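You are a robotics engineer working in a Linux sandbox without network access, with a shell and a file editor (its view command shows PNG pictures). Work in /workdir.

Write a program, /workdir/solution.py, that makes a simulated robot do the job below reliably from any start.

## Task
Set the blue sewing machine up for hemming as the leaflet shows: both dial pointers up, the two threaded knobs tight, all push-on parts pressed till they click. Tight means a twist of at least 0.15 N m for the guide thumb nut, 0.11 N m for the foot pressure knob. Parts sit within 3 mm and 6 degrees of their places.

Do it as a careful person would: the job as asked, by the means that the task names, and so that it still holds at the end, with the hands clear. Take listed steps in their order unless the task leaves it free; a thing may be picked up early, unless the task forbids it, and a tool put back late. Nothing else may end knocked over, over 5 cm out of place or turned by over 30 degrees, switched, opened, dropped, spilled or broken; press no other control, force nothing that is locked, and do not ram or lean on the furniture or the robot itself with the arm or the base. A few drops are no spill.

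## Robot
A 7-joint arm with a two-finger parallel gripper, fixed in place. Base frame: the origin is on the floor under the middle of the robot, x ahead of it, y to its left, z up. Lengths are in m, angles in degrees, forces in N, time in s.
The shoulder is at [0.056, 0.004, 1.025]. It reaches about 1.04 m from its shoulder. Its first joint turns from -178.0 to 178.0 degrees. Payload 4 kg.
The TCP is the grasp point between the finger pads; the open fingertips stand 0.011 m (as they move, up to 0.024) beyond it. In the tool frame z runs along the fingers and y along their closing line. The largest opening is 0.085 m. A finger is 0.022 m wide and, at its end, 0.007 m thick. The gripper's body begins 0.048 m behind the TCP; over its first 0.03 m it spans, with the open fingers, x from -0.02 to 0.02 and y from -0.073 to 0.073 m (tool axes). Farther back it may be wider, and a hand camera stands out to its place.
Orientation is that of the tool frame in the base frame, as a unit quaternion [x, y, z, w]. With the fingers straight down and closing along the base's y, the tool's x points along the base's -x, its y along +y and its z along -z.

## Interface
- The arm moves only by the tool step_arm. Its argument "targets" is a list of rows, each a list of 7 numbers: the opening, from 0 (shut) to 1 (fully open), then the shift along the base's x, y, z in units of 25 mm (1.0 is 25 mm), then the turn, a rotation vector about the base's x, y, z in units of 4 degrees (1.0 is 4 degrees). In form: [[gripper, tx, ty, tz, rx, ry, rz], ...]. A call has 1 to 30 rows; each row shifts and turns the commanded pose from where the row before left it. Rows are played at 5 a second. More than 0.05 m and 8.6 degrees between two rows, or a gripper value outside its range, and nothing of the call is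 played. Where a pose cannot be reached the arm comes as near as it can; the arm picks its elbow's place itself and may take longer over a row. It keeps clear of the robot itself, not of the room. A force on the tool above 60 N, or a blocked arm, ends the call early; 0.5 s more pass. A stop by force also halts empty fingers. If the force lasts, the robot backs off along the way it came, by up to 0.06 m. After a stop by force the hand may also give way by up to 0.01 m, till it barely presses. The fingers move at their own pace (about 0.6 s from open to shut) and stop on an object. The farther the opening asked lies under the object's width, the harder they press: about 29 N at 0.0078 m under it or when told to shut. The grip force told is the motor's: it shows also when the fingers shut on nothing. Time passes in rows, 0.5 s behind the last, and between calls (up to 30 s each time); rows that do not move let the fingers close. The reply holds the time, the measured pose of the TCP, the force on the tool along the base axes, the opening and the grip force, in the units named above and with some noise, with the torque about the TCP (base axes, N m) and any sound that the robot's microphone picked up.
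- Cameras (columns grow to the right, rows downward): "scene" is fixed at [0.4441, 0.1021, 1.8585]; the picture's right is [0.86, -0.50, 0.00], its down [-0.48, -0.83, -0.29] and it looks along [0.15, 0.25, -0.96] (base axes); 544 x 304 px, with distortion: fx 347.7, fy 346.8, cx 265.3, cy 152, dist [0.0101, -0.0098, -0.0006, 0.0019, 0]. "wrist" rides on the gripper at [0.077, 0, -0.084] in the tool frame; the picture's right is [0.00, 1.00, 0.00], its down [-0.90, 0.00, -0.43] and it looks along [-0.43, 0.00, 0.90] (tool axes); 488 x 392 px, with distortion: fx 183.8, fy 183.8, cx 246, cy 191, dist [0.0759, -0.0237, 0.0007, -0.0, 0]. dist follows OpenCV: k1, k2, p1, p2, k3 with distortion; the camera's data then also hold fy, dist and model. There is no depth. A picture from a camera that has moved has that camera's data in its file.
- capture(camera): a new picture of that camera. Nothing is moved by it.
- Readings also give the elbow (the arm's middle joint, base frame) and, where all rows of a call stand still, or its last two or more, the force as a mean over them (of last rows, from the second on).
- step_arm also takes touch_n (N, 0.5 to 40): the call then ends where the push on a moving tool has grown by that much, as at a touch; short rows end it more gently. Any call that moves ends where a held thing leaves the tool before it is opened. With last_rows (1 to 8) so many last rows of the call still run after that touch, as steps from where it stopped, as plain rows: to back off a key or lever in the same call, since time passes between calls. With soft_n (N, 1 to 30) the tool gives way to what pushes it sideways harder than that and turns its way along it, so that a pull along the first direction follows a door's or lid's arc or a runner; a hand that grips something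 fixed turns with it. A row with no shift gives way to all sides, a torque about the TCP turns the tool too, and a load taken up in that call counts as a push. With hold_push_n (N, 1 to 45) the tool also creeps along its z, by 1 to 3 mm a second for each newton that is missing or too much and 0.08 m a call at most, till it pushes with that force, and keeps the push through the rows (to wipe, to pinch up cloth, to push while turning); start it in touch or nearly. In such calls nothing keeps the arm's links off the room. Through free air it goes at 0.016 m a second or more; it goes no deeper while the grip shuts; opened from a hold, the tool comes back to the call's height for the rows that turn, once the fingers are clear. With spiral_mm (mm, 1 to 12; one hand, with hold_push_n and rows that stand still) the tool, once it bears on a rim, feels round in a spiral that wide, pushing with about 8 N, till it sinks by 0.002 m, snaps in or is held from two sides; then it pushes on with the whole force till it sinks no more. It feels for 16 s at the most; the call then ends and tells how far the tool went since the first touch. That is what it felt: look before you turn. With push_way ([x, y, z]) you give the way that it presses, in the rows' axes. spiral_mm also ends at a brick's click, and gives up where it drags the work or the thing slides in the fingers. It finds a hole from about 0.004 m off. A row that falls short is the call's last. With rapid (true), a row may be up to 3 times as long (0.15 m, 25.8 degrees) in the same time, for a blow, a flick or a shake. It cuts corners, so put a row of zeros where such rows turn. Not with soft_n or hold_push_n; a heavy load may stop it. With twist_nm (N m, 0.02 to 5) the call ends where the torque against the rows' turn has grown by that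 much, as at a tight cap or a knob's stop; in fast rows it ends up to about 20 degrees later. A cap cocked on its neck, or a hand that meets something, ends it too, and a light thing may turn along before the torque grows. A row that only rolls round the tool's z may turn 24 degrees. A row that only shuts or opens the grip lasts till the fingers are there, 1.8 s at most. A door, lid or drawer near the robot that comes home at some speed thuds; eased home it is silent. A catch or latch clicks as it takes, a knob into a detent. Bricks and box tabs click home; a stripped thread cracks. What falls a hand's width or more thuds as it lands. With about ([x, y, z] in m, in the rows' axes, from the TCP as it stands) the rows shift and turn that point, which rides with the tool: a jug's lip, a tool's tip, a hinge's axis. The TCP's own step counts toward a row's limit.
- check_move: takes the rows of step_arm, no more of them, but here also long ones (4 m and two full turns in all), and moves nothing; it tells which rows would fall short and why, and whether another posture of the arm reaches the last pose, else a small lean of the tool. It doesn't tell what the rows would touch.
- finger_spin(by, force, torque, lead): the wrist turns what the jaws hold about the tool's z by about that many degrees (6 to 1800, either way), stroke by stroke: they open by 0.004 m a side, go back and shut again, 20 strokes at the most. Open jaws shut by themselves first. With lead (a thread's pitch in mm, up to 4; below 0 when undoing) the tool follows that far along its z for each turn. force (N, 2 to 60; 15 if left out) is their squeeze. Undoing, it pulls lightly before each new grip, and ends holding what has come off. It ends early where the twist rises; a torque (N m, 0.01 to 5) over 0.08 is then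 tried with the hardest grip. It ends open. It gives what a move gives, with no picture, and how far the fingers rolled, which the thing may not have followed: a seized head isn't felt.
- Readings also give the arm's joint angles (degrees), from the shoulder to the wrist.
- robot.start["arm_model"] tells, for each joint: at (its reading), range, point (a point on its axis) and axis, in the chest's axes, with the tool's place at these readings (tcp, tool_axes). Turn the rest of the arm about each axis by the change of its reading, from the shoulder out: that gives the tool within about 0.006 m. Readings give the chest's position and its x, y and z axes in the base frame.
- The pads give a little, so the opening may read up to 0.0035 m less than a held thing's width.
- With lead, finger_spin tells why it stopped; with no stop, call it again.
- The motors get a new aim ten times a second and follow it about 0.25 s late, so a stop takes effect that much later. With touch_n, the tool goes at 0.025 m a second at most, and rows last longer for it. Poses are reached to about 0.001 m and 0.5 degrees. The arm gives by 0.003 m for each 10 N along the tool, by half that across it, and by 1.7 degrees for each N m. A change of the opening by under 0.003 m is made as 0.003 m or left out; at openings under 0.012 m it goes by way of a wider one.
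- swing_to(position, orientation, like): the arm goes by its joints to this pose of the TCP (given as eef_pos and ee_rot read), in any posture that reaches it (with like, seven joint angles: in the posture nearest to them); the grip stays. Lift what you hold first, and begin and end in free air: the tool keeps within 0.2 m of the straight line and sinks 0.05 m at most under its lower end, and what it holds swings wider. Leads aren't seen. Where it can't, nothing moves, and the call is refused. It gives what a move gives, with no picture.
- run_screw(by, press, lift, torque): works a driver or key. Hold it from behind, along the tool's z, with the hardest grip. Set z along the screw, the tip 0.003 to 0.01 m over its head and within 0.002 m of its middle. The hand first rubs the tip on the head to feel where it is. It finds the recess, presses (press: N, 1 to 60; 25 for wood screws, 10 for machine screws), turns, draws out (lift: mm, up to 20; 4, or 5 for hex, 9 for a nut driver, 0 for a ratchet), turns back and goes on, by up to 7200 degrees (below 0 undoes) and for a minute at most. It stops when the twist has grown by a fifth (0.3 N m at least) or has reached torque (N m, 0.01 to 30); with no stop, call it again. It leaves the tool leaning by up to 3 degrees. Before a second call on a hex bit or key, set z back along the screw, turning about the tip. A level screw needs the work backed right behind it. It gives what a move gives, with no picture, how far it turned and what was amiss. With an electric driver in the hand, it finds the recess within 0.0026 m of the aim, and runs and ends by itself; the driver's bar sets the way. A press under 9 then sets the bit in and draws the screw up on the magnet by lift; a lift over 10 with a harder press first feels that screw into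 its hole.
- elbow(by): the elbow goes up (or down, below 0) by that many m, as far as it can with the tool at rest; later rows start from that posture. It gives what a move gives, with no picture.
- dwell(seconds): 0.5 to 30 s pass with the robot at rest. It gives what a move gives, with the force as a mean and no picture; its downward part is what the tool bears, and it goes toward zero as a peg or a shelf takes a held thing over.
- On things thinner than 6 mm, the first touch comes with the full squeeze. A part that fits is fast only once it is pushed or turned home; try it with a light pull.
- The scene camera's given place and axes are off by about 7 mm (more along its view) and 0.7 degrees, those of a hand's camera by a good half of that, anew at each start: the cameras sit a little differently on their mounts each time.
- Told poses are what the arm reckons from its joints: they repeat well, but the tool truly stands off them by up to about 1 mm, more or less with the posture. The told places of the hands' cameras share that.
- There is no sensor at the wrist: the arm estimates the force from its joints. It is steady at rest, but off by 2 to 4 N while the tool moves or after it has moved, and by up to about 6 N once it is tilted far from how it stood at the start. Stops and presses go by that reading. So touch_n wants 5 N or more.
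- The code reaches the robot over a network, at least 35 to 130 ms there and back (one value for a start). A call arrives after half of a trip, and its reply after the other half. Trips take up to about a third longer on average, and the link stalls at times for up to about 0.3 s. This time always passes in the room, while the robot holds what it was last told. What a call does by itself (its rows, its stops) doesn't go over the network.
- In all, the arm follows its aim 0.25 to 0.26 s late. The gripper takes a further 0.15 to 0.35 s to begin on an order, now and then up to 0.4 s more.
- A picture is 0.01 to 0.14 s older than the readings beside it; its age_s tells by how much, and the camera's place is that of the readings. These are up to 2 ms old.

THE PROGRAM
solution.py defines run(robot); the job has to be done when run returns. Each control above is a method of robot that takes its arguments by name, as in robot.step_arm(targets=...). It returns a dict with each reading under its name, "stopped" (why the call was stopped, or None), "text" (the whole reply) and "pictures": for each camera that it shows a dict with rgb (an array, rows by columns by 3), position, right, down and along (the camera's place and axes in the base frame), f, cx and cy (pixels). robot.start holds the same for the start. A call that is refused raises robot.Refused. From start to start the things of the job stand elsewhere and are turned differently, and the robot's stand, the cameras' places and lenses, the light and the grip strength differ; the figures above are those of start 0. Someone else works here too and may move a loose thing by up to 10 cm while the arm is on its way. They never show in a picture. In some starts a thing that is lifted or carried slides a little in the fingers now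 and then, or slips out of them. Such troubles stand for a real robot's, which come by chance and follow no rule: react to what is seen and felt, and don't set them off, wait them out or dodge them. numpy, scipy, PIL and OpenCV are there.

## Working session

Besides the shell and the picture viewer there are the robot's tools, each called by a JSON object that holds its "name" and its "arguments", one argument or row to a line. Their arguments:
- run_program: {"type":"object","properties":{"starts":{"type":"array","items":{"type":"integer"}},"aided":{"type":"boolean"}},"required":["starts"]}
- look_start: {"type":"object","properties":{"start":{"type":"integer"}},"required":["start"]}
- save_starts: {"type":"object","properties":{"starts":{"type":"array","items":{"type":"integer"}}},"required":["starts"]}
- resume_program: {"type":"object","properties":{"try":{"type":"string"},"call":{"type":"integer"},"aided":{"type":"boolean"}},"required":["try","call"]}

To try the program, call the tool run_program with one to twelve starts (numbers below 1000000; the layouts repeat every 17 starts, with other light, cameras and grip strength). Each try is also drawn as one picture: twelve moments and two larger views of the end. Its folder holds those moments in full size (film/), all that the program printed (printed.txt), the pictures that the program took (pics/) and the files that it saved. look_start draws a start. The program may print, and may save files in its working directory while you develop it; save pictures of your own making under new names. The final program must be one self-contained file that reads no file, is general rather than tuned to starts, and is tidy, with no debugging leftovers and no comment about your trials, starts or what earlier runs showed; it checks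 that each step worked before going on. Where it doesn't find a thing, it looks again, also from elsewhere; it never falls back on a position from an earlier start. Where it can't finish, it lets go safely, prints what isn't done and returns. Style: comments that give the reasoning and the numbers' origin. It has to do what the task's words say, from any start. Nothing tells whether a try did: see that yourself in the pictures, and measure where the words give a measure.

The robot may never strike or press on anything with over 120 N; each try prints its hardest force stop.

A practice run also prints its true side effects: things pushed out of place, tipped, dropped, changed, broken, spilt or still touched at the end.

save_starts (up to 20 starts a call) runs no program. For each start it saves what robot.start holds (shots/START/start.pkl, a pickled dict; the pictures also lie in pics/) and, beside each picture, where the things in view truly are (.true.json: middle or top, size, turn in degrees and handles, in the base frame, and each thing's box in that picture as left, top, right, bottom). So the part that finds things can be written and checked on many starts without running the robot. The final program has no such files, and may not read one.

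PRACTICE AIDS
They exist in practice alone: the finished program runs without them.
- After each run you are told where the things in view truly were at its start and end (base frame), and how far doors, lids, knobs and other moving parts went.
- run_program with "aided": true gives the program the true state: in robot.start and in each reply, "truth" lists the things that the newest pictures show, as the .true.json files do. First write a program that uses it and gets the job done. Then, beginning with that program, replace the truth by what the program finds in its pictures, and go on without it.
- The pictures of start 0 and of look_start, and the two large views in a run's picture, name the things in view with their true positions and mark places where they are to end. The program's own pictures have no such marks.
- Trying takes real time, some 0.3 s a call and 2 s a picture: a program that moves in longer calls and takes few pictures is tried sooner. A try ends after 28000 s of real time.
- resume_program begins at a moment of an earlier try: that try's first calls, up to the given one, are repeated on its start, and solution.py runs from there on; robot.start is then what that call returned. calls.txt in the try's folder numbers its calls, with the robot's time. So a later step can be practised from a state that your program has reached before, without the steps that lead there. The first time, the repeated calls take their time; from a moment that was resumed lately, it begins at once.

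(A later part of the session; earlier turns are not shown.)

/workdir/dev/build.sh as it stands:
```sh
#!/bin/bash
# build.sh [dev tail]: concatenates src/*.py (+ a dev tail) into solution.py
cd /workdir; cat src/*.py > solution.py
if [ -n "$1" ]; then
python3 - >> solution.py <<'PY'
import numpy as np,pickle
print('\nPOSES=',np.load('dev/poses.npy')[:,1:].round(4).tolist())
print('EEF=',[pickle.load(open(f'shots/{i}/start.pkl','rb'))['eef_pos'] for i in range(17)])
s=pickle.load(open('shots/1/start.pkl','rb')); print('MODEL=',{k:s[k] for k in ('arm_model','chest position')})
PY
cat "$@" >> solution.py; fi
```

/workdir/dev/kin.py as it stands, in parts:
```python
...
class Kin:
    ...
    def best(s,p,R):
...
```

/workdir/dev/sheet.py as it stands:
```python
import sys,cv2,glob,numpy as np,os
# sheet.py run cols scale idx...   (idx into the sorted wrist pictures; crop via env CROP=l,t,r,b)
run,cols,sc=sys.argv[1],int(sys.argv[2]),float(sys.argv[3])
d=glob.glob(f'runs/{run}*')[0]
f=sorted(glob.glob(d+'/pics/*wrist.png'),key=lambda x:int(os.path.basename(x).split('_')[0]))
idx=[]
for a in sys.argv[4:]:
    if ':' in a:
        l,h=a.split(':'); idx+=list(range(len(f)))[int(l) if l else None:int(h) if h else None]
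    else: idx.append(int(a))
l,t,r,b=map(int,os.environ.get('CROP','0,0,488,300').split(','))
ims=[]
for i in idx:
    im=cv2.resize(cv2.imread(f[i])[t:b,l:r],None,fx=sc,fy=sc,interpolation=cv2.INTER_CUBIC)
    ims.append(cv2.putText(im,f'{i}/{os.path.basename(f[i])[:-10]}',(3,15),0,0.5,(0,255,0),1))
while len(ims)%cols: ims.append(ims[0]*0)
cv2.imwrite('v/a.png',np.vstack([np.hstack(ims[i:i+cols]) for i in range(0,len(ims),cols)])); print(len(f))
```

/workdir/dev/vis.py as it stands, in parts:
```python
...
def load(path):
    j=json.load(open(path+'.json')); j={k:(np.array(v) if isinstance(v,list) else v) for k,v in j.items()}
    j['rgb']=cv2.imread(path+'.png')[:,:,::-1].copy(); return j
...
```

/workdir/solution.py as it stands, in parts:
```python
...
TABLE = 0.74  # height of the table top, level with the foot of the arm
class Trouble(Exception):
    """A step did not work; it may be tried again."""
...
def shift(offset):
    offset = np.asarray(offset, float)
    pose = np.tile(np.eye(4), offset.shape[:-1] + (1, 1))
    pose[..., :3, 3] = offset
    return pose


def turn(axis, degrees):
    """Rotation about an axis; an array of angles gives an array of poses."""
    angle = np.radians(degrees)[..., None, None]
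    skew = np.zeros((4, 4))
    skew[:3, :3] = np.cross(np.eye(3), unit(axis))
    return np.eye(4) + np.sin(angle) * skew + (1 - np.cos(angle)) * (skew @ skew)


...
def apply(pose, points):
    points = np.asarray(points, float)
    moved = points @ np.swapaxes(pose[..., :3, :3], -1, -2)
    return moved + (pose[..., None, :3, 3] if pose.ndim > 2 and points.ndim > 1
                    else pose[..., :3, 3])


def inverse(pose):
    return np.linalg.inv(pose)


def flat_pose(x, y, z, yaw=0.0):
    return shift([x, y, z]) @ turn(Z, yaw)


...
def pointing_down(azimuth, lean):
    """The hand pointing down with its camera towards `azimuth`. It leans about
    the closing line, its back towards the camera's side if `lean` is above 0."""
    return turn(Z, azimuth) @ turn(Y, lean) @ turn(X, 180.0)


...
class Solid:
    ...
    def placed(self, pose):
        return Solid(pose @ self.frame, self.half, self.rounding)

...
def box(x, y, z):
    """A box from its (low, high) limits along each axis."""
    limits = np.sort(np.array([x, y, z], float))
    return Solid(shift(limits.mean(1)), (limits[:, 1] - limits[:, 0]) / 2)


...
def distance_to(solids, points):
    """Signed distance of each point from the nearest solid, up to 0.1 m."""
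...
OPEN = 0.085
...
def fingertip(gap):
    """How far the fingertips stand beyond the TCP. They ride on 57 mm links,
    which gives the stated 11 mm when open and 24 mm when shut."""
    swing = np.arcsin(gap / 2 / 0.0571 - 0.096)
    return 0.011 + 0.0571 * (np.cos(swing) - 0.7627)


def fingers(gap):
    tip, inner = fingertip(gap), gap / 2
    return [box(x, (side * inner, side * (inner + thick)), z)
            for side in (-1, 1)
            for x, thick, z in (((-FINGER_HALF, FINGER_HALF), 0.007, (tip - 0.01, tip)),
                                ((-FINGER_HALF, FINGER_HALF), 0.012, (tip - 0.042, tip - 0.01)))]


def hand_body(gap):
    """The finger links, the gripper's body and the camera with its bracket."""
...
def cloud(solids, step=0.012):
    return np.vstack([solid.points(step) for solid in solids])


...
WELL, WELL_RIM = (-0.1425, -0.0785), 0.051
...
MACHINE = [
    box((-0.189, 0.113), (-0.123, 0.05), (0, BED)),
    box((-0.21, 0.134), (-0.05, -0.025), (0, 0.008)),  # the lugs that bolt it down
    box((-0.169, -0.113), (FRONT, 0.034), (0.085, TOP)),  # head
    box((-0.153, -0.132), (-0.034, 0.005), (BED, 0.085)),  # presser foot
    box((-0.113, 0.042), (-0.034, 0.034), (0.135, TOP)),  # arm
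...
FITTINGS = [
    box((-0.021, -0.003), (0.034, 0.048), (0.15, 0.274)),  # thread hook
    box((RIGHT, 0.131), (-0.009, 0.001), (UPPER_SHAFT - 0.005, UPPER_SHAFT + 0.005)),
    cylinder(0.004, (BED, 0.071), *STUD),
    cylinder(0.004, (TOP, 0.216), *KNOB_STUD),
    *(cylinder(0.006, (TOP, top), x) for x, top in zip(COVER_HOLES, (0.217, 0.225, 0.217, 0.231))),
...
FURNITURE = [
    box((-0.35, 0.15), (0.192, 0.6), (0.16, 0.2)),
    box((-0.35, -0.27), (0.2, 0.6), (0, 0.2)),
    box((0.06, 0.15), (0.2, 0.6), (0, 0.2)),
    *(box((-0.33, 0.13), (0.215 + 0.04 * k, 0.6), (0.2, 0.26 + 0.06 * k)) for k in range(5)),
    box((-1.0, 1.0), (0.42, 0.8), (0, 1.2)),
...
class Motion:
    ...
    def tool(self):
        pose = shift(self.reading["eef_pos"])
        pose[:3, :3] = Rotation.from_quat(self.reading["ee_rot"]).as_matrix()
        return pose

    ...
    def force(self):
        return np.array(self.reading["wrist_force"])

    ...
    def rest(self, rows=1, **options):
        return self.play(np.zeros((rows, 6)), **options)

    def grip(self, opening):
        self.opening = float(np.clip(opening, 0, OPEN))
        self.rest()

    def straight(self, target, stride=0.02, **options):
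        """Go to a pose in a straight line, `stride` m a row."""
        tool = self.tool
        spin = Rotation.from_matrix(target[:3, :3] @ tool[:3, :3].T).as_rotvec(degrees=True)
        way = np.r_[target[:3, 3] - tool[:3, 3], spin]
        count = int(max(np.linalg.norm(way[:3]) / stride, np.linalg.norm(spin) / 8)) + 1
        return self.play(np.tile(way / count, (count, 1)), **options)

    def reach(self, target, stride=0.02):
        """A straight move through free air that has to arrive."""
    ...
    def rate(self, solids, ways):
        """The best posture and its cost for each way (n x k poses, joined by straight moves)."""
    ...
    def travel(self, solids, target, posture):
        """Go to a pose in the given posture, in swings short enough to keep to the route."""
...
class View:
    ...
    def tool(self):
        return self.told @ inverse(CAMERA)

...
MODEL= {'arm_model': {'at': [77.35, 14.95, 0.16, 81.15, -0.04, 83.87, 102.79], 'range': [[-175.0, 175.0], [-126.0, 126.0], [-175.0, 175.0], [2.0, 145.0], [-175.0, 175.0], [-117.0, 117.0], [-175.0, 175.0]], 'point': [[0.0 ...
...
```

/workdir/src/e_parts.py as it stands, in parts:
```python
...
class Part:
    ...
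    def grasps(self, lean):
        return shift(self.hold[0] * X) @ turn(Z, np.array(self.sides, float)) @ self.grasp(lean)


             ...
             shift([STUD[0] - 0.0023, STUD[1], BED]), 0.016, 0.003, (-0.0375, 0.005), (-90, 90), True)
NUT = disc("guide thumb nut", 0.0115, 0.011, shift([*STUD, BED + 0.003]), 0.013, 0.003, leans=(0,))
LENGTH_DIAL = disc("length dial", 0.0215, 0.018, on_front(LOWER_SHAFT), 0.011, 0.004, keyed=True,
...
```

```bash
cd /workdir && python3 - <<'EOF'
import pickle
import numpy as np
np.set_printoptions(suppress=True,linewidth=200)
from scipy.spatial.transform import Rotation as R
for r in ('012_start0','013_start1'):
  d=pickle.load(open(f'/workdir/runs/{r}/log.pkl','rb'))
  for e in d['log'][:-1]:
    Rm=R.from_quat(e['reading']['ee_rot']).as_matrix(); o=(Rm.T@(np.array(e['pic']['position'])-e['reading']['eef_pos']))
    C=np.array([e['pic'][k] for k in ('right','down','along')])@Rm
    print(e['tag'],(o*1e3).round(2),((np.array(e['pic']['position'])-e['reading']['eef_pos']-Rm@[0.076,-0.0004,-0.0834])*1e3).round(2),C[0].round(4),C[2].round(4),e['pic']['position'],e['pic'].get('age_s'))
EOF
```

```text
m [ 75.45  -1.02 -83.47] [-0.83  0.05 -0.07] [-0.0033  1.     -0.0014] [-0.4299 -0.      0.9028] [0.5397 0.2424 1.1289] 0.044
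g [ 75.91  -0.9  -83.16] [-0.37  0.34 -0.26] [ 0.0001  1.     -0.0001] [-0.4314  0.0003  0.9022] [0.54   0.2424 1.129 ] 0.041
g [ 75.88  -0.9  -83.06] [-0.37  0.34 -0.36] [ 0.0001  1.     -0.0001] [-0.4314  0.0003  0.9022] [0.54   0.2424 1.129 ] 0.046
s [ 76.03  -1.02 -83.01] [-0.35  0.53 -0.37] [-0.002   1.     -0.0007] [-0.4312 -0.0003  0.9023] [0.3625 0.2502 1.0091] 0.042
s [ 76.08  -1.52 -83.33] [-0.73  0.86 -0.05] [-0.0006  1.      0.0005] [-0.4314 -0.0007  0.9021] [0.207  0.4061 1.0089] 0.025
s [ 75.69  -1.48 -83.5 ] [-0.99  0.53  0.01] [ 0.0009  1.     -0.0009] [-0.4285  0.0012  0.9036] [0.3341 0.5613 1.0092] 0.03
s [ 75.82  -1.41 -84.18] [-0.97  0.45  0.7 ] [ 0.0007  1.     -0.0018] [-0.4274  0.0019  0.904 ] [0.4965 0.5827 1.0087] 0.018
s [ 75.37  -1.15 -83.01] [-0.86  0.43 -0.45] [ 0.0013  1.     -0.0028] [-0.4302  0.003   0.9027] [0.6312 0.4339 1.089 ] 0.049
s [ 75.17  -0.83 -83.48] [-0.9   0.06 -0.27] [-0.0013  1.0001 -0.0008] [-0.4299  0.0001  0.9029] [0.759  0.3059 1.1293] 0.019
s [ 76.23  -0.82 -83.49] [-0.03  0.45  0.18] [-0.0003  1.0001 -0.0037] [-0.4312  0.0033  0.9023] [0.8934 0.1721 1.009 ] 0.023
s [ 76.33  -1.3  -82.86] [-0.31  0.96 -0.44] [ 0.0001  1.     -0.0016] [-0.4328  0.0015  0.9015] [0.7587 0.0793 1.0092] 0.026
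s [ 76.73  -1.42 -82.64] [-0.09  1.36 -0.54] [0.0002 1.     0.001 ] [-0.4337 -0.0008  0.901 ] [ 0.6454 -0.0609  1.0095] 0.04
s [ 75.72  -0.66 -82.91] [-0.29  0.08 -0.54] [-0.0002  1.      0.0004] [-0.4313 -0.0005  0.9023] [0.5041 0.0937 1.0096] 0.018
c [ 78.26  -0.81 -83.09] [-1.29  1.8  -0.69] [-0.0016  0.9999  0.0017] [-0.4317 -0.0022  0.9019] [0.5825 0.1729 1.0093] 0.049
c [ 76.82   1.22 -83.2 ] [-1.78 -0.37 -0.2 ] [-0.0007  1.      0.    ] [-0.43   -0.0002  0.9028] [0.4477 0.2789 1.0897] 0.02
c [ 75.93   0.33 -83.08] [-0.57 -0.47 -0.32] [-0.0018  1.     -0.001 ] [-0.4294  0.0002  0.9031] [0.4689 0.3419 1.0088] 0.039
g [ 75.85   0.41 -83.08] [-0.67 -0.47 -0.32] [-0.0018  1.     -0.0008] [-0.4296 -0.0001  0.9031] [0.4689 0.3419 1.0089] 0.034
g [ 75.85   0.41 -83.08] [-0.67 -0.47 -0.32] [-0.0018  1.     -0.0008] [-0.4295 -0.      0.9031] [0.4689 0.3419 1.0089] 0.039
m [ 75.38  -0.78 -83.12] [-0.38 -0.52 -0.43] [0.0017 1.     0.    ] [-0.4294  0.0008  0.9032] [0.3498 0.4604 1.129 ] 0.031
g [ 75.34  -0.58 -83.34] [-0.18 -0.62 -0.23] [0.0018 1.     0.    ] [-0.4295  0.0008  0.9032] [0.3497 0.4604 1.1289] 0.048
g [ 75.34  -0.58 -83.34] [-0.18 -0.62 -0.23] [0.0018 1.     0.    ] [-0.4294  0.0008  0.9032] [0.3497 0.4604 1.1289] 0.054
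s [ 75.8   -0.68 -83.52] [-0.28 -0.22  0.07] [0.0023 1.     0.001 ] [-0.4303  0.      0.9027] [0.2189 0.3406 1.0091] 0.047
s [ 75.74  -0.24 -83.19] [ 0.15 -0.24 -0.23] [0.001  1.     0.0008] [-0.4293 -0.0002  0.9032] [-0.0001  0.3403  1.0097] 0.038
s [ 75.66  -0.59 -83.53] [-0.19 -0.37  0.04] [0.0015 1.     0.0011] [-0.4291 -0.0004  0.9033] [0.0798 0.6709 1.0094] 0.037
s [ 75.37  -0.48 -83.07] [-0.28 -0.53 -0.38] [ 0.001   1.     -0.0005] [-0.4297  0.0009  0.9031] [0.2797 0.6615 1.0886] 0.042
s [ 75.07  -0.59 -83.98] [-0.55 -0.96  0.14] [0.0007 1.     0.0009] [-0.4278 -0.0004  0.9039] [0.4595 0.6606 1.1288] 0.041
s [ 75.5   -0.56 -85.12] [-0.63 -1.25  1.12] [ 0.0011  1.     -0.0009] [-0.4275  0.0013  0.9041] [0.6493 0.6606 1.0094] 0.046
s [ 75.73  -0.41 -82.94] [-0.01 -0.15 -0.51] [-0.0006  1.      0.0014] [-0.4306 -0.0015  0.9026] [0.6185 0.501  1.0092] 0.038
s [ 75.2   -1.12 -83.06] [-0.72 -0.69 -0.54] [0.0023 1.     0.0011] [-0.4295 -0.      0.9031] [0.6388 0.3209 1.0088] 0.038
s [ 75.5   -0.55 -82.95] [-0.15 -0.36 -0.56] [0.0013 1.     0.0017] [-0.4303 -0.0009  0.9027] [0.4295 0.3303 1.009 ] 0.052
c [ 77.33  -1.32 -83.25] [-1.52 -0.44 -0.38] [-0.001   1.     -0.0023] [-0.4294  0.0017  0.9031] [0.4291 0.4409 1.0094] 0.045
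c [ 77.44   1.4  -83.24] [-0.83 -2.15 -0.16] [0.     1.0001 0.0005] [-0.4315 -0.0005  0.9021] [0.2586 0.421  1.0892] 0.05
c [ 76.07   1.33 -83.34] [ 0.07 -1.73 -0.05] [0.0012 1.     0.0028] [-0.4309 -0.0021  0.9023] [0.2287 0.4809 1.0095] 0.033
g [ 75.97   1.27 -83.25] [-0.03 -1.67 -0.15] [0.0011 1.     0.0012] [-0.4308 -0.0007  0.9024] [0.2287 0.4809 1.0098] 0.045
g [ 75.97   1.27 -83.15] [-0.03 -1.67 -0.25] [0.0011 1.     0.0012] [-0.4308 -0.0007  0.9024] [0.2287 0.4809 1.0097] 0.026
```

```bash
cd /workdir && cat > src/g_plan.py <<'EOF'


# ------------------------------------------------------------ choosing grips

@dataclass
class Carry:
    """One way to take a part from where it lies to where it goes."""
    cost: float
    pick: np.ndarray  # tool poses
    place: np.ndarray
    pick_posture: np.ndarray
    place_posture: np.ndarray
    grasp: np.ndarray  # the tool in the frame of the part
    opening: float


def ease(motion, solids, tools, way, gap):
    """Posture and cost for each tool pose that is approached along `way`, with the
    fingers at `gap`. Poses that leave the hand little room cost more."""
    ways = np.stack([shift(share * way) @ tools for share in (1.0, 0.5, 0.0)], 1)
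    q, cost = motion.rate(solids, ways)
    tips, body = cloud(fingers(gap), 0.006), cloud(hand_body(gap))
    for k in np.flatnonzero(np.isfinite(cost)):
        room = min(distance_to(solids, apply(ways[k], body)).min() - 0.003,
                   distance_to(solids[1:], apply(ways[k], tips)).min() + 0.001)
        cost[k] += np.inf if room < 0 else 3 * max(0, 1 - room / 0.012) ** 2
    return q, cost
EOF
cat > dev/x0.py <<'EOF'

import pickle,re
M0=flat_pose(0.6197,0.2776,TABLE,-45)
W0={'bobbin case':(.5,.193,-52),'wound bobbin':(.316,.232,-114),'hem guide':(.282,.324,-43),'top cover':(.442,.152,-45),'spool felt':(.361,.395,-45),'hemming thread spool':(.757,.159,-158),'bare steel bobbin':(.621,.072,153),'bobbin cover':(.314,.442,-45),'stitch dial':(.649,.008,-11),'length dial':(.703,.099,-109),'small handwheel':(.825,.207,77),'foot pressure knob':(.366,.284,-101),'thread guide post':(.356,.491,-45),'tension wheel':(.35,.156,55),'spool pin':(.406,.442,-45),'spool cap':(.704,.391,150),'guide thumb nut':(.614,.414,-27)}
class Dev(Motion):
    def __init__(s,robot,done=()):
        if 'arm_model' not in robot.start: robot.start.update(MODEL)
        super().__init__(robot); s.M=M0; s.log=[]
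        s.at={p:flat_pose(*W0[p.name][:2],TABLE+p.rests,W0[p.name][2]) for p in PARTS}
        for p in done: s.at[p]=M0@p.seat
        s.verbose=False
    def call(s,c,**a):
        r=super().call(c,**a)
        if s.verbose or r: s.say(c)
        return r
    def say(s,tag):
        t=[l for l in s.reading['text'].split('\n') if not re.match(r'(time_s|eef_pos|ee_rot|wrist_force|torque|finger_gap|finger_force|joint angles|elbow|chest \w+):',l)]
        r=s.reading; print(' ',tag,r['time_s'],(apply(inverse(s.M),r['eef_pos'])*1e3).round(1),'F',(s.force@s.M[:3,:3]).round(0),'T',r['torque'],'g',r['finger_gap'],r['finger_force'],'|',' '.join(t)[:330])
    def solids(s,but=None):
        return [box((-1,2),(-2,2),(0,TABLE))]+[x.placed(s.M) for x in MACHINE+FITTINGS+FURNITURE]+[x.placed(T) for p,T in s.at.items() if p is not but for x in p.shape]
    def cap(s,tag,p=None):
        time.sleep(0.15); r=s.robot.capture(camera='wrist')
        s.log.append(dict(tag=tag,part=p and p.name,pic=r['pictures']['wrist'],reading={k:v for k,v in s.reading.items() if k!='pictures'},truth=r.get('truth')))
        for t in r.get('truth') or []:
            if p and t['name']==p.name:
                print('  truth',tag,(apply(inverse(s.M),t['centre'])*1e3).round(1),t.get('yaw'),t.get('tilt'),t.get('foot_top_z')); return t
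    def save(s): pickle.dump(dict(log=s.log),open('log.pkl','wb'))
    def plan(s,p,seat=None,lift=0.05):
        seat=s.M@p.seat if seat is None else seat; so=s.solids(p); best=None
        for lean in p.leans:
            G=p.grasps(lean); op=min(OPEN,p.width+0.016)
            qa,ca=ease(s,so,s.at[p]@G,lift*Z,op)
            Gb=G if p is not CASE and p is not BOBBIN else shift(0.011*Z)@G
            qb,cb=ease(s,so,seat@Gb,seat[:3,2]*(p.entry+0.025),p.width+0.006)
            if p in (CASE,BOBBIN): cb=cb+(np.abs(np.array(p.sides)+90)/30)**2
            if p.keyed: a=b=int((ca+cb).argmin())
            else: a,b=int(ca.argmin()),int(cb.argmin())
            c=ca[a]+cb[b]+(lean/40)**2
            if best is None or c<best.cost: best=Carry(c,s.at[p]@G[a],seat@G[b],qa[a],qb[b],G[b],op); tag=(lean,p.sides[a],p.sides[b],ca[a].round(1),cb[b].round(1))
        print(p.name,tag); return best
    def pick(s,p,c,lift=0.05,squeeze=0.0):
        s.load=[]; s.travel(s.solids(),shift(lift*Z)@c.pick,c.pick_posture); s.grip(c.opening)
        t=s.cap('hover',p)
        if t and np.linalg.norm(np.array(t['centre'][:2])-s.at[p][:2,3])>0.003:
            print('  MOVED'); s.at[p][:2,3]=t['centre'][:2]; return False
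        s.reach(shift(0.015*Z)@c.pick); s.straight(c.pick,0.005,touch_n=8); s.say('down'); s.grip(squeeze); s.rest(2); s.say('grip')
        s.straight(shift(lift*Z)@c.pick); s.cap('held',p); s.at.pop(p)
        s.load=[x.placed(inverse(c.grasp)) for x in p.shape]; return True
    def fetch(s,p,lift=0.05,**k):
        while True:
            c=s.plan(p,lift=lift,**k)
            if not np.isfinite(c.cost): raise Trouble('no plan')
            if s.pick(p,c,lift): return c
    def bring(s,p,c,before=0.003):
        ax=(s.M@p.seat)[:3,2]
        s.travel(s.solids(),shift(ax*(p.entry+0.025))@c.place,c.place_posture); s.rest(); s.cap('over',p)
        s.reach(shift(ax*(p.entry+before))@c.place); s.say('at entry'); return ax
    def leave(s,p,ax,by=0.006,back=0.05):
        s.grip(s.gap+by); s.load=[]; s.at[p]=s.M@p.seat; s.straight(shift(ax*back)@s.tool); s.say('left'); s.cap('after',p)
EOF
cat > dev/t1.py <<'EOF'
def run(robot):
    d=Dev(robot)
    try:
        for p,stop in ((CASE,0.0555),(BOBBIN,0.052)):
            c=d.fetch(p); ax=d.bring(p,c)
            d.straight(shift(Z*(stop-p.seat[2,3]-p.hold[1]))@c.place,0.002,touch_n=8); d.say('in'); d.cap('in',p)
            d.leave(p,ax,0.004,0.03)
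            d.grip(0.0); d.rest(2)
            T=d.M@shift([*WELL,0.056])@turn(Z,-90)@pointing_down(0,12)@shift(-Z*fingertip(0)); d.reach(T)
            d.straight(shift(-0.02*Z)@T,0.002,touch_n=6); d.say('touch')
            d.rest(8,hold_push_n=25,push_way=[0,0,-1]); d.say('press')
            d.straight(shift(0.04*Z)@T); d.cap('pressed',p)
        for p in (LID,GUIDE):
            c=d.fetch(p); ax=d.bring(p,c)
            d.rest(10,hold_push_n=25,push_way=[0,0,-1],spiral_mm=4); d.say('spiral'); d.cap('in',p)
            d.leave(p,ax)
        p=NUT; c=d.fetch(p); ax=d.bring(p,c)
        d.straight(c.place,0.002,touch_n=6); d.say('touch'); d.cap('in',p)
    except Trouble as e: print('TROUBLE',e)
    d.save()
EOF
dev/build.sh dev/x0.py dev/t1.py && cat > dev/dry.py <<'EOF'
import sys,pickle,time; sys.path.insert(0,'.')
import solution as S, numpy as np
class R: start=pickle.load(open('shots/0/start.pkl','rb'))
d=S.Dev(R)
for p in S.PARTS:
    t=time.time(); c=d.plan(p); print('    ',round(time.time()-t,1)); d.at[p]=d.M@p.seat
EOF
python3 dev/dry.py
```

```text
bobbin case (24, -90, -90, np.float64(1.2), np.float64(2.2))
     1.6
wound bobbin (24, -135, -90, np.float64(0.0), np.float64(2.8))
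     1.6
bobbin cover (24, -90, -90, np.float64(0.2), np.float64(2.1))
     0.3
hem guide (24, -90, -90, np.float64(1.0), np.float64(0.9))
     0.2
guide thumb nut (0, -180, -180, np.float64(inf), np.float64(inf))
     0.0
length dial (-24, -180, -180, np.float64(0.0), np.float64(0.4))
     0.5
stitch dial (-24, 90, 90, np.float64(0.0), np.float64(0.4))
     0.7
small handwheel (-24, -30, -180, np.float64(0.0), np.float64(inf))
     0.3
top cover (0, 0, 0, np.float64(0.0), np.float64(0.9))
     0.3
foot pressure knob (0, -75, -180, np.float64(0.0), np.float64(0.4))
     0.3
thread guide post (0, -180, -180, np.float64(0.0), np.float64(0.0))
     1.5
tension wheel (-12, -150, 0, np.float64(0.0), np.float64(0.9))
     1.4
bare steel bobbin (-12, -90, 0, np.float64(0.0), np.float64(1.6))
     1.4
spool pin (-12, -180, 30, np.float64(0.0), np.float64(0.0))
     1.5
spool felt (-24, -30, 60, np.float64(0.0), np.float64(1.3))
     1.4
hemming thread spool (24, 75, -150, np.float64(0.4), np.float64(0.0))
     0.7
spool cap (-36, -180, 45, np.float64(1.3), np.float64(0.8))
     0.7
```

```bash
cd /workdir && cat > dev/dry2.py <<'EOF'
import sys,pickle,time; sys.path.insert(0,'.')
from solution import *
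np.set_printoptions(suppress=True,linewidth=200)
class R: start=pickle.load(open('shots/0/start.pkl','rb'))
d=Dev(R,PARTS[:4])
for p,leans in ((NUT,(0,6,12)),(HANDWHEEL,(-36,-48,-56,-65,-75))):
  so=d.solids(p)
  for lean in leans:
    T=d.M@p.seat@p.grasps(lean); way=(d.M@p.seat)[:3,2]*0.038
    ways=np.stack([shift(share * way) @ T for share in (1.0, 0.5, 0.0)], 1)
    q,c=d.rate(so,ways); gap=p.width+0.006
    tips, body = cloud(fingers(gap), 0.006), cloud(hand_body(gap))
    print(p.name,lean); print(' ik',c.round(1)); print(' body',np.array([distance_to(so,apply(w,body)).min()*1e3 for w in ways]).round()); print(' tips',np.array([distance_to(so[1:],apply(w,tips)).min()*1e3 for w in ways]).round())
EOF
python3 dev/dry2.py
```

```text
guide thumb nut 0
 ik [inf inf inf inf inf inf inf inf inf inf inf inf inf inf inf inf inf inf inf inf inf inf inf inf]
 body [-18. -21. -18.  -9.  -8. -11.  -9. -11.  -8. -12. -18. -21. -18. -21. -18. -31. -33. -33. -30. -29. -18. -27. -21. -21.]
 tips [5. 3. 3. 3. 3. 3. 3. 3. 3. 3. 3. 3. 5. 3. 3. 3. 3. 3. 3. 3. 3. 3. 3. 3.]
guide thumb nut 6
 ik [inf inf inf 0.2 0.  0.2 0.4 0.  0.  0.  inf inf inf inf inf inf inf inf inf inf inf inf inf inf]
 body [-18. -19. -15.  -6.  -4.  -1.   1.  -1.   0.  -7. -15. -19. -18. -23. -23. -32. -34. -32. -31. -30. -23. -27. -23. -23.]
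 tips [5. 3. 3. 3. 3. 3. 3. 3. 3. 3. 3. 3. 5. 3. 3. 3. 3. 3. 3. 3. 3. 3. 3. 3.]
guide thumb nut 12
 ik [inf inf inf 0.  0.  0.2 0.  0.  0.  0.  0.  inf inf inf inf inf inf inf inf inf inf inf inf inf]
 body [-18. -17. -12.  -4.   2.  10.  12.  10.  10.  -2. -12. -17. -18. -25. -27. -32. -33. -32. -32. -32. -24. -27. -27. -25.]
 tips [5. 3. 3. 3. 3. 3. 3. 3. 3. 3. 3. 3. 5. 3. 3. 3. 3. 3. 3. 3. 3. 3. 3. 3.]
small handwheel -36
 ik [inf inf inf inf inf inf inf inf inf inf inf inf inf inf inf inf inf inf inf inf inf inf inf inf]
 body [-1. -1. 13. 13. 14. 27. 39. 39. 39. 39. 39. 39. 39. 39. 39. 39. 39. 39. 39. 37. 26. 13. 15. 15.]
 tips [9. 9. 9. 9. 9. 9. 9. 9. 9. 9. 9. 9. 9. 9. 9. 9. 9. 9. 9. 9. 9. 9. 9. 9.]
small handwheel -48
 ik [inf inf inf inf inf inf inf inf inf inf inf inf inf inf inf 0.3 0.  0.  0.  0.2 inf inf inf inf]
 body [-12. -12.   3.   2.   8.  27.  32.  32.  32.  33.  32.  32.  32.  32.  32.  33.  32.  32.  32.  32.  26.   9.   3.   3.]
 tips [9. 9. 9. 9. 9. 9. 9. 9. 9. 9. 9. 9. 9. 9. 9. 9. 9. 9. 9. 9. 9. 9. 9. 9.]
small handwheel -56
 ik [inf inf inf inf inf inf inf inf inf inf inf inf inf inf 0.3 0.  0.  0.  0.  0.  inf inf inf inf]
 body [-15. -15.  -3.  -4.   8.  26.  26.  26.  27.  28.  27.  26.  26.  26.  27.  28.  27.  26.  26.  26.  26.   9.  -3.  -6.]
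 tips [9. 9. 9. 9. 9. 9. 9. 9. 9. 9. 9. 9. 9. 9. 9. 9. 9. 9. 9. 9. 9. 9. 9. 9.]
small handwheel -65
 ik [inf inf inf inf inf inf inf inf inf inf inf inf inf inf  0.  0.  0.  0.  0.  0. inf inf inf inf]
 body [-19. -15.  -7.  -7.   8.  20.  20.  20.  21.  23.  21.  20.  20.  20.  22.  23.  21.  20.  20.  20.  20.   8.  -8. -15.]
 tips [9. 9. 9. 9. 9. 9. 9. 9. 9. 9. 9. 9. 9. 9. 9. 9. 9. 9. 9. 9. 9. 9. 9. 9.]
small handwheel -75
 ik [inf inf inf inf inf inf inf inf inf inf inf inf inf  0.  0.  0.  0.  0.  0.  0. inf inf inf inf]
 body [-26. -23. -12. -10.   8.  12.   5.   8.  15.  17.  14.  12.  13.  13.  15.  18.  15.  12.  13.  12.  12.  -4. -12. -23.]
 tips [8. 8. 8. 8. 8. 8. 8. 8. 8. 8. 8. 8. 8. 8. 8. 8. 8. 8. 8. 8. 8. 8. 8. 8.]
```

```bash
cd /workdir && sed -i 's/0.013, 0.003, leans=(0,))/0.013, 0.003, leans=(24,))/' src/e_parts.py && dev/build.sh dev/x0.py dev/t1.py && python3 dev/dry.py | head -16
```

```text
bobbin case (24, -90, -90, np.float64(1.2), np.float64(2.2))
     1.9
wound bobbin (24, -135, -90, np.float64(0.0), np.float64(2.8))
     1.4
bobbin cover (24, -90, -90, np.float64(0.2), np.float64(2.1))
     0.3
hem guide (24, -90, -90, np.float64(1.0), np.float64(0.9))
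     0.2
guide thumb nut (24, -180, -60, np.float64(inf), np.float64(1.2))
     0.1
length dial (-24, -180, -180, np.float64(0.0), np.float64(0.4))
     0.5
stitch dial (-24, 90, 90, np.float64(0.0), np.float64(0.4))
     0.6
small handwheel (-24, -30, -180, np.float64(0.0), np.float64(inf))
     0.3
```

{"name": "run_program", "arguments": {
  "starts": [0],
  "aided": true
}}

```text
start 0: the program ran to its end; ended at 181 s after 102 calls; force stops 0; side effects: none; picture: runs/014_start0/film.png
truly, at the start (base frame, m): bobbin case middle [0.5, 0.193, 0.747], turned -52.0 degrees; wound bobbin middle [0.316, 0.232, 0.746], turned -114.0 degrees; hem guide middle [0.282, 0.324, 0.748], turned -43.0 degrees; top cover middle [0.442, 0.152, 0.746], turned -45.0 degrees; spool felt middle [0.361, 0.395, 0.754], turned -45.0 degrees; hemming thread spool middle [0.757, 0.159, 0.768], turned -158.0 degrees; bare steel bobbin middle [0.621, 0.072, 0.746], turned 153.0 degrees; bobbin cover middle [0.314, 0.442, 0.758], turned -45.0 degrees; guide thumb nut middle [0.614, 0.414, 0.745], turned -27.0 degrees; stitch dial middle [0.649, 0.008, 0.749], turned -11.0 degrees; length dial middle [0.703, 0.099, 0.749], turned -109.0 degrees; small handwheel middle [0.825, 0.207, 0.751], turned 77.0 degrees; foot pressure knob middle [0.366, 0.284, 0.749], turned -101.0 degrees; thread guide post middle [0.356, 0.491, 0.766], turned -45.0 degrees; tension wheel middle [0.35, 0.156, 0.747], turned 55.0 degrees; spool pin middle [0.406, 0.442, 0.791], turned -45.0 degrees
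truly, at the end (base frame, m): hem guide middle [0.512, 0.271, 0.803], turned -44.0 degrees; top cover middle [0.442, 0.152, 0.746], turned -45.0 degrees; spool felt middle [0.361, 0.395, 0.754], turned -45.0 degrees; hemming thread spool middle [0.757, 0.159, 0.768], turned -158.0 degrees; bare steel bobbin middle [0.621, 0.072, 0.746], turned 153.0 degrees; bobbin cover middle [0.464, 0.322, 0.797], turned -45.0 degrees; stitch dial middle [0.649, 0.008, 0.749], turned -11.0 degrees; length dial middle [0.703, 0.099, 0.749], turned -109.0 degrees; small handwheel middle [0.825, 0.207, 0.751], turned 77.0 degrees; foot pressure knob middle [0.366, 0.284, 0.749], turned -101.0 degrees; thread guide post middle [0.356, 0.491, 0.766], turned -45.0 degrees; tension wheel middle [0.35, 0.156, 0.747], turned 55.0 degrees; spool pin middle [0.406, 0.442, 0.791], turned -45.0 degrees; spool cap middle [0.704, 0.391, 0.747], turned 150.0 degrees; pin rack middle [0.353, 0.438, 0.749], turned -45.0 degrees; leaflet middle [0.788, 0.585, 1.043], turned -44.0 degrees
 it sank and bears again, or is held from two sides; the commanded pose is now the measured one
  spiral 133.4 [-142.4  -82.4   82.7] F [-1.  1.  2.] T [-0.19, 0.17, -0.07] g 0.004 25.6 | mean force: [0.52, -0.13, 9.36] joints allow a turn about the tool's z of: [80.0, -360.0] the tool went since the first touch: [0.0004, 0.0002, -0.0017] heard: snap stopped in row 10: it sank and bears again, or is held from two sides; the commanded pose is now the measured one
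  truth in [-141.5  -78.7   57. ] -45.0 0 [0.791, 0.803]
  left 135.9 [-142.   -82.6  132.3] F [-0.  1.  0.] T [-0.07, 0.11, -0.15] g 0.0101 0.1 | joints allow a turn about the tool's z of: [70.0, -360.0]
  truth after [-141.5  -78.7   57. ] -45.0 0 [0.791, 0.803]
hem guide (24, -90, -90, np.float64(1.0), np.float64(0.9))
  truth hover [-271.6 -206.     8. ] -43.0 0 [0.74, 0.756]
  down 150.2 [-309.4 -212.8   31.8] F [-0.  1.  1.] T [-0.08, 0.23, -0.17] g 0.0187 0.0 | joints allow a turn about the tool's z of: [240.0, -190.0]
  grip 152.3 [-309.3 -212.8   31.8] F [-0.  1.  1.] T [-0.07, 0.27, -0.17] g 0.004 24.5 | mean force: [0.32, 0.61, 1.09] joints allow a turn about the tool's z of: [240.0, -190.0]
  truth held [-272.3 -205.3   58. ] -43.0 0 [0.79, 0.807]
  truth over [-72.2 -80.1 104. ] -45.0 0 [0.836, 0.852]
  at entry 169.7 [-110.1  -86.2  105.9] F [-0.  2. -1.] T [-0.16, 0.22, -0.06] g 0.004 25.5 | joints allow a turn about the tool's z of: [80.0, -360.0]
  step_arm 178.3 [-109.   -87.8   85.9] F [1. 3. 0.] T [-0.15, 0.16, -0.13] g 0.004 25.5 | mean force: [2.64, 0.9, 6.14] joints allow a turn about the tool's z of: [90.0, -360.0] the tool went since the first touch: [-0.0012, -0.0016, -0.0009] stopped in row 10: it sank and bears again, or is held from two sides; the commanded pose is now the measured one
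  spiral 178.3 [-109.   -87.8   85.9] F [1. 3. 0.] T [-0.15, 0.16, -0.13] g 0.004 25.5 | mean force: [2.64, 0.9, 6.14] joints allow a turn about the tool's z of: [90.0, -360.0] the tool went since the first touch: [-0.0012, -0.0016, -0.0009] stopped in row 10: it sank and bears again, or is held from two sides; the commanded pose is now the measured one
  truth in [-71.5 -80.8  63. ] -44.0 0 [0.795, 0.812]
  left 181.0 [-108.5  -87.7  136. ] F [-1.  2. -1.] T [-0.27, 0.05, -0.18] g 0.0101 0.0 | joints allow a turn about the tool's z of: [80.0, -360.0]
  truth after [-71.5 -80.8  63. ] -44.0 0 [0.795, 0.811]
guide thumb nut (24, -180, -60, np.float64(inf), np.float64(1.2))
TROUBLE no plan
```

```bash
cd /workdir && head -32 runs/014_start0/printed.txt | sed 's/joints allow a turn about the tool.s z of: \[[^]]*\]//' | cut -c1-260; sed -i "s/|elbow|chest/|elbow|joints allow a turn about the tool.s z of|chest/" dev/x0.py; CROP=144,120,344,320 python3 dev/sheet.py 014 6 1.3 1:
```

```text
bobbin case (24, -90, -90, np.float64(1.2), np.float64(2.2))
  truth hover [ -24.8 -144.5    7. ] -52.0 0 [0.74, 0.755]
  down 15.9 [ -25.  -150.3   34.1] F [-1.  1. -1.] T [-0.09, 0.0, -0.1] g 0.0481 0.0 | 
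  grip 18.4 [ -25.2 -149.3   34.6] F [ 0.  1. -1.] T [0.08, 0.02, -0.11] g 0.032 28.9 | mean force: [0.57, 0.27, -0.77] 
  truth held [ -24.8 -145.9   57. ] -52.0 0 [0.79, 0.804]
  truth over [-141.5  -78.7   83. ] -45.0 1 [0.815, 0.83]
  at entry 25.8 [-141.5  -84.1   88.1] F [0. 1. 1.] T [-0.16, 0.15, -0.07] g 0.032 28.8 | 
  in 27.2 [-142.7  -82.6   81.5] F [-1.  3. -0.] T [-0.31, 0.15, -0.1] g 0.032 28.8 | 
  truth in [-142.2  -78.    54. ] -45.0 1 [0.787, 0.802]
  left 29.5 [-142.2  -83.2  111.1] F [0. 1. 0.] T [-0.12, 0.18, -0.07] g 0.0356 0.1 | 
  truth after [-142.2  -78.    43. ] -45.0 0 [0.776, 0.791]
  step_arm 35.0 [-142.6  -83.2   76.1] F [-0.  0.  0.] T [-0.13, -0.03, 0.01] g 0.0 19.0 |  stopped in row 5: the force on the tool changed by as much as was asked; the commanded pose now lies on the row's line, as far along as the tool got
  touch 35.0 [-142.6  -83.2   76.1] F [-0.  0.  0.] T [-0.13, -0.03, 0.01] g 0.0 19.0 |  stopped in row 5: the force on the tool changed by as much as was asked; the commanded pose now lies on the row's line, as far along as the tool got
  press 37.2 [-142.   -82.    71.2] F [-1. -4. 20.] T [-0.05, -0.16, 0.02] g 0.0 19.0 | mean force: [-3.84, -1.44, 19.47] 
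  truth pressed [-142.2  -79.4   43. ] -44.0 0 [0.776, 0.791]
wound bobbin (24, -135, -90, np.float64(0.0), np.float64(2.8))
  truth hover [-182.5 -247.     6. ] -114.0 0 [0.74, 0.752]
  down 53.5 [-187.  -244.5   31.1] F [-1.  1.  0.] T [-0.21, 0.09, -0.13] g 0.0367 0.1 | 
  grip 55.8 [-187.  -244.4   31.1] F [-1.  1.  0.] T [-0.21, 0.09, -0.12] g 0.0203 28.9 | mean force: [0.2, 1.89, 0.19] 
  truth held [-181.8 -247.7   57. ] -114.0 1 [0.791, 0.803]
  truth over [-141.5  -77.3   82. ] 1.0 0 [0.817, 0.828]
  at entry 70.3 [-142.9  -82.8   85.9] F [-0.  0. -1.] T [-0.03, 0.09, -0.06] g 0.0203 28.8 | 
  in 71.6 [-142.8  -84.1   78.8] F [-1.  2.  0.] T [-0.31, 0.21, -0.08] g 0.0203 28.8 | 
  truth in [-141.5  -78.7   54. ] 1.0 0 [0.788, 0.8]
  left 73.9 [-142.6  -84.1  108.8] F [-1.  1.  0.] T [-0.03, -0.05, -0.17] g 0.0239 0.1 | 
  truth after [-142.9  -78.7   44. ] 1.0 0 [0.778, 0.79]
  step_arm 79.5 [-142.6  -82.9   74.9] F [-1.  1.  0.] T [-0.15, -0.04, -0.12] g 0.0 19.3 |  stopped in row 5: the force on the tool changed by as much as was asked; the commanded pose now lies on the row's line, as far along as the tool got
  touch 79.5 [-142.6  -82.9   74.9] F [-1.  1.  0.] T [-0.15, -0.04, -0.12] g 0.0 19.3 |  stopped in row 5: the force on the tool changed by as much as was asked; the commanded pose now lies on the row's line, as far along as the tool got
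  press 81.6 [-142.5  -82.5   74.4] F [-3. -5. 25.] T [-0.37, 0.34, -0.08] g 0.0 19.4 | mean force: [-4.57, -0.76, 21.39] 
  truth pressed [-142.2  -79.4   44. ] 1.0 0 [0.778, 0.79]
bobbin cover (24, -90, -90, np.float64(0.2), np.float64(2.1))
  truth hover [-332.4  -99.9   18. ] -45.0 0 [0.752, 0.764]
23
```

View /workdir/v/a.png

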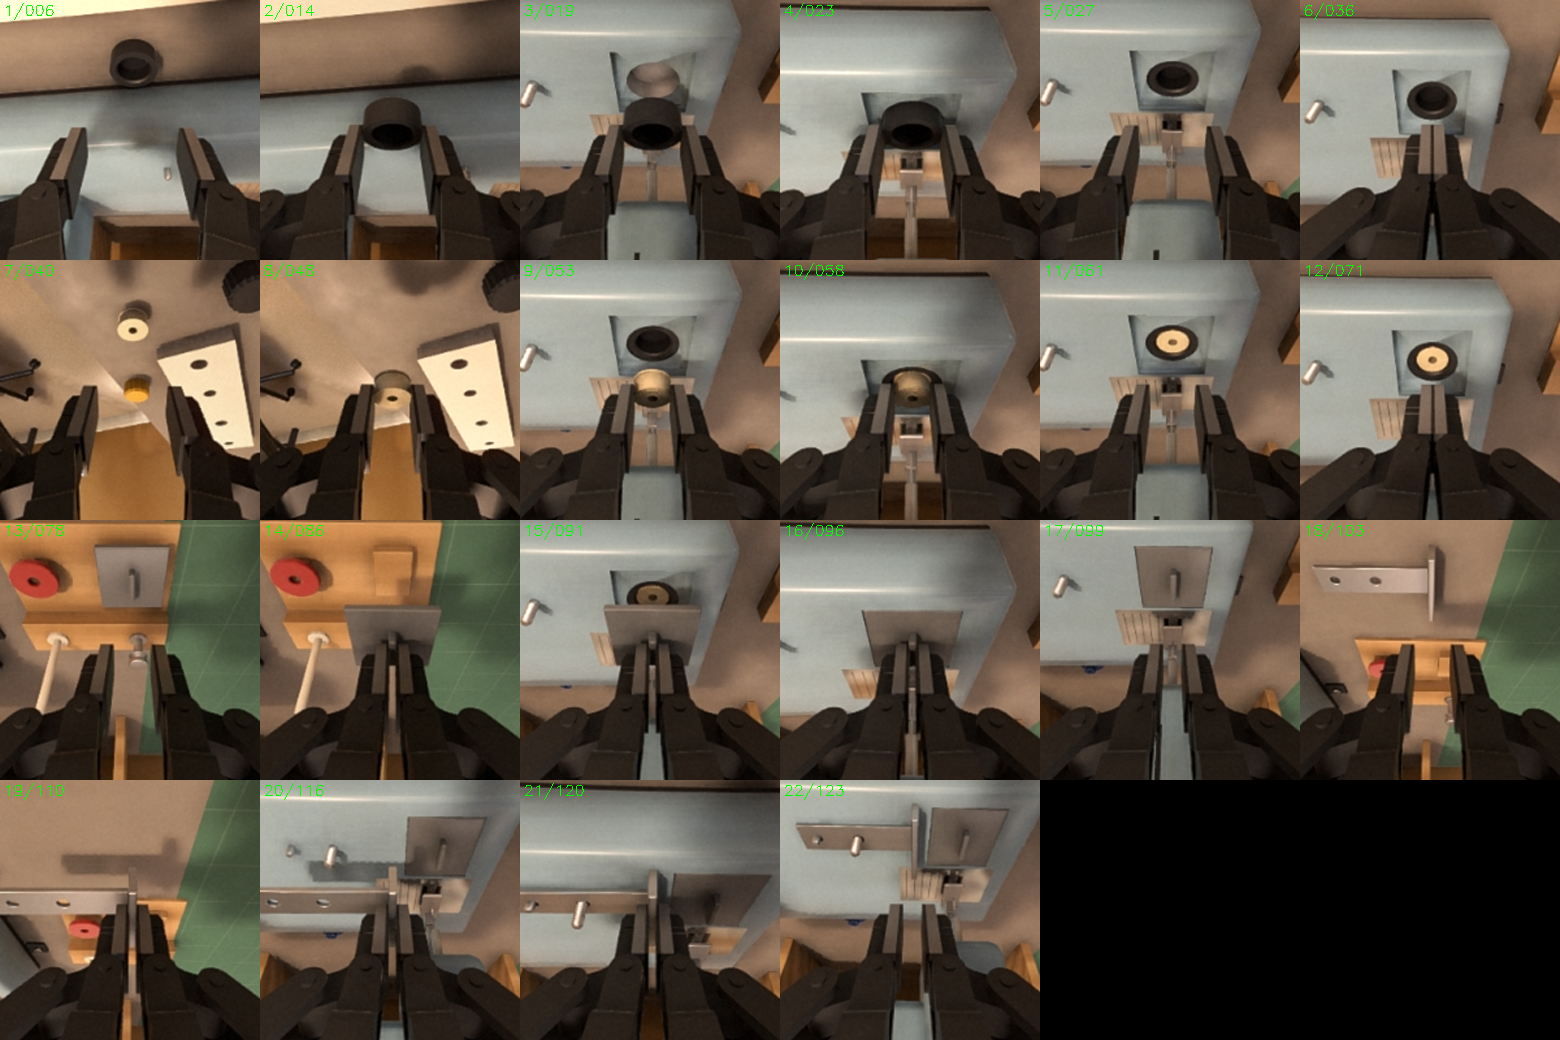

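```bash
cd /workdir && ls runs/014_start0; head -5 runs/014_start0/calls.txt | cut -c1-200; tail -3 runs/014_start0/calls.txt | cut -c1-200; grep -c heard runs/014_start0/calls.txt; sed -n 33,40p runs/014_start0/printed.txt | cut -c1-250
cat > dev/dry2.py <<'EOF'
import sys,pickle,time; sys.path.insert(0,'.')
from solution import *
np.set_printoptions(suppress=True,linewidth=200)
class R: start=pickle.load(open('shots/0/start.pkl','rb'))
d=Dev(R,PARTS[:4])
print(d.arm.points, d.arm.tool[:3,3])
for p,leans in ((NUT,(-24,-12,0,12,24,36)),):
  so=d.solids(p)
  for lean in leans:
    T=d.at[p]@p.grasps(lean); way=Z*0.05
    ways=np.stack([shift(share * way) @ T for share in (1.0, 0.5, 0.0)], 1)
    q,c=d.rate(so,ways); gap=p.width+0.016
    tips, body = cloud(fingers(gap), 0.006), cloud(hand_body(gap))
    print(p.name,lean); print(' ik',c.round(1)); print(' body',np.array([distance_to(so,apply(w,body)).min()*1e3 for w in ways]).round())
EOF
python3 dev/dry2.py
```

```text
calls.txt
film
film.png
log.pkl
pics
printed.txt
solution.py
1 6.7 s swing_to
2 11.3 s swing_to
3 12.6 s step_arm
4 12.8 s capture
5 13.8 s step_arm
100 179.8 s step_arm
101 181.0 s step_arm
102 181.2 s capture
0
  down 102.7 [-332.8 -104.2   44.3] F [-1.  2.  1.] T [-0.32, 0.14, -0.18] g 0.02 0.1 | joints allow a turn about the tool's z of: [250.0, -100.0]
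  grip 104.8 [-332.9 -104.2   44.3] F [-1.  2.  1.] T [-0.32, 0.15, -0.17] g 0.004 24.9 | mean force: [0.61, 2.04, 0.88] joints allow a turn about the tool's z of: [250.0, -100.0]
  truth held [-331.7 -100.6   69. ] -45.0 0 [0.803, 0.815]
  truth over [-142.2  -79.4   86. ] -45.0 0 [0.82, 0.832]
  at entry 123.8 [-142.3  -83.1   90.7] F [-1.  2.  0.] T [-0.05, 0.12, -0.01] g 0.004 24.7 | joints allow a turn about the tool's z of: [70.0, -360.0]
  step_arm 133.4 [-142.4  -82.4   82.7] F [-1.  1.  2.] T [-0.19, 0.17, -0.07] g 0.004 25.6 | mean force: [0.52, -0.13, 9.36] joints allow a turn about the tool's z of: [80.0, -360.0] the tool went since the first touch: [0.0004, 0.0002, -0.0017] hea
  spiral 133.4 [-142.4  -82.4   82.7] F [-1.  1.  2.] T [-0.19, 0.17, -0.07] g 0.004 25.6 | mean force: [0.52, -0.13, 9.36] joints allow a turn about the tool's z of: [80.0, -360.0] the tool went since the first touch: [0.0004, 0.0002, -0.0017] heard
  truth in [-141.5  -78.7   57. ] -45.0 0 [0.791, 0.803]
[[ 0.0602  0.      0.8963]
 [ 0.0566  0.004   1.0247]
 [ 0.1398  0.0895  1.1981]
 [ 0.2313  0.1738  1.3678]
 [ 0.3827  0.0316  1.3867]
 [ 0.4577 -0.0422  1.3981]
 [ 0.458  -0.0421  1.2306]] [ 0.4581 -0.0422  1.0886]
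guide thumb nut -24
 ik [inf inf inf inf inf inf inf inf inf inf 0.2 inf inf inf inf inf inf inf inf inf inf inf inf inf]
 body [ -1.   1.   8.  -2.  -8.  -9.  -6.   2.   5.  -1.  -5. -11. -18. -16. -28. -28. -29. -32. -34. -32. -28. -15. -15.  -7.]
guide thumb nut -12
 ik [inf inf inf inf inf inf inf inf inf 0.5 0.  inf inf inf inf inf inf inf inf inf inf inf inf inf]
 body [ -6.  -3.  -7. -11. -12. -16. -17. -12.  -6.  -3.  -5. -10. -11. -17. -13. -17. -18. -23. -24. -18.  -9. -15. -14.  -8.]
guide thumb nut 0
 ik [inf inf inf inf inf inf inf inf inf inf inf inf inf inf inf inf inf inf inf inf inf inf inf inf]
 body [-10. -22. -14. -27. -26. -30. -33. -31. -27. -18. -10.  -8. -10.  -7.  -3.   2.   1.   2.   1.   1.  -5.  -8. -10.  -8.]
guide thumb nut 12
 ik [inf inf inf inf inf inf inf inf inf inf inf inf inf inf inf inf inf inf inf inf inf 0.5 0.  inf]
 body [-11. -25. -27. -28. -31. -33. -33. -33. -33. -33. -14.  -8.  -6.  -3. -16. -19. -19. -16. -19. -19. -11.  -3.  -5. -10.]
guide thumb nut 24
 ik [inf inf inf inf inf inf inf inf inf inf inf inf inf inf inf inf inf inf inf inf inf inf 0.2 inf]
 body [-18. -16. -28. -28. -29. -32. -33. -33. -32. -32. -15.  -7.  -1. -18. -20. -20. -20. -20. -20. -20. -20.  -7.  -5. -11.]
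guide thumb nut 36
 ik [inf inf inf inf inf inf inf inf inf inf inf inf inf inf inf inf inf inf inf inf inf inf inf inf]
 body [-25. -18. -28. -28. -32. -31. -33. -33. -33. -33. -15.  -8.  -2. -19. -19. -19. -19. -19. -19. -19. -19. -15.  -8. -11.]
```

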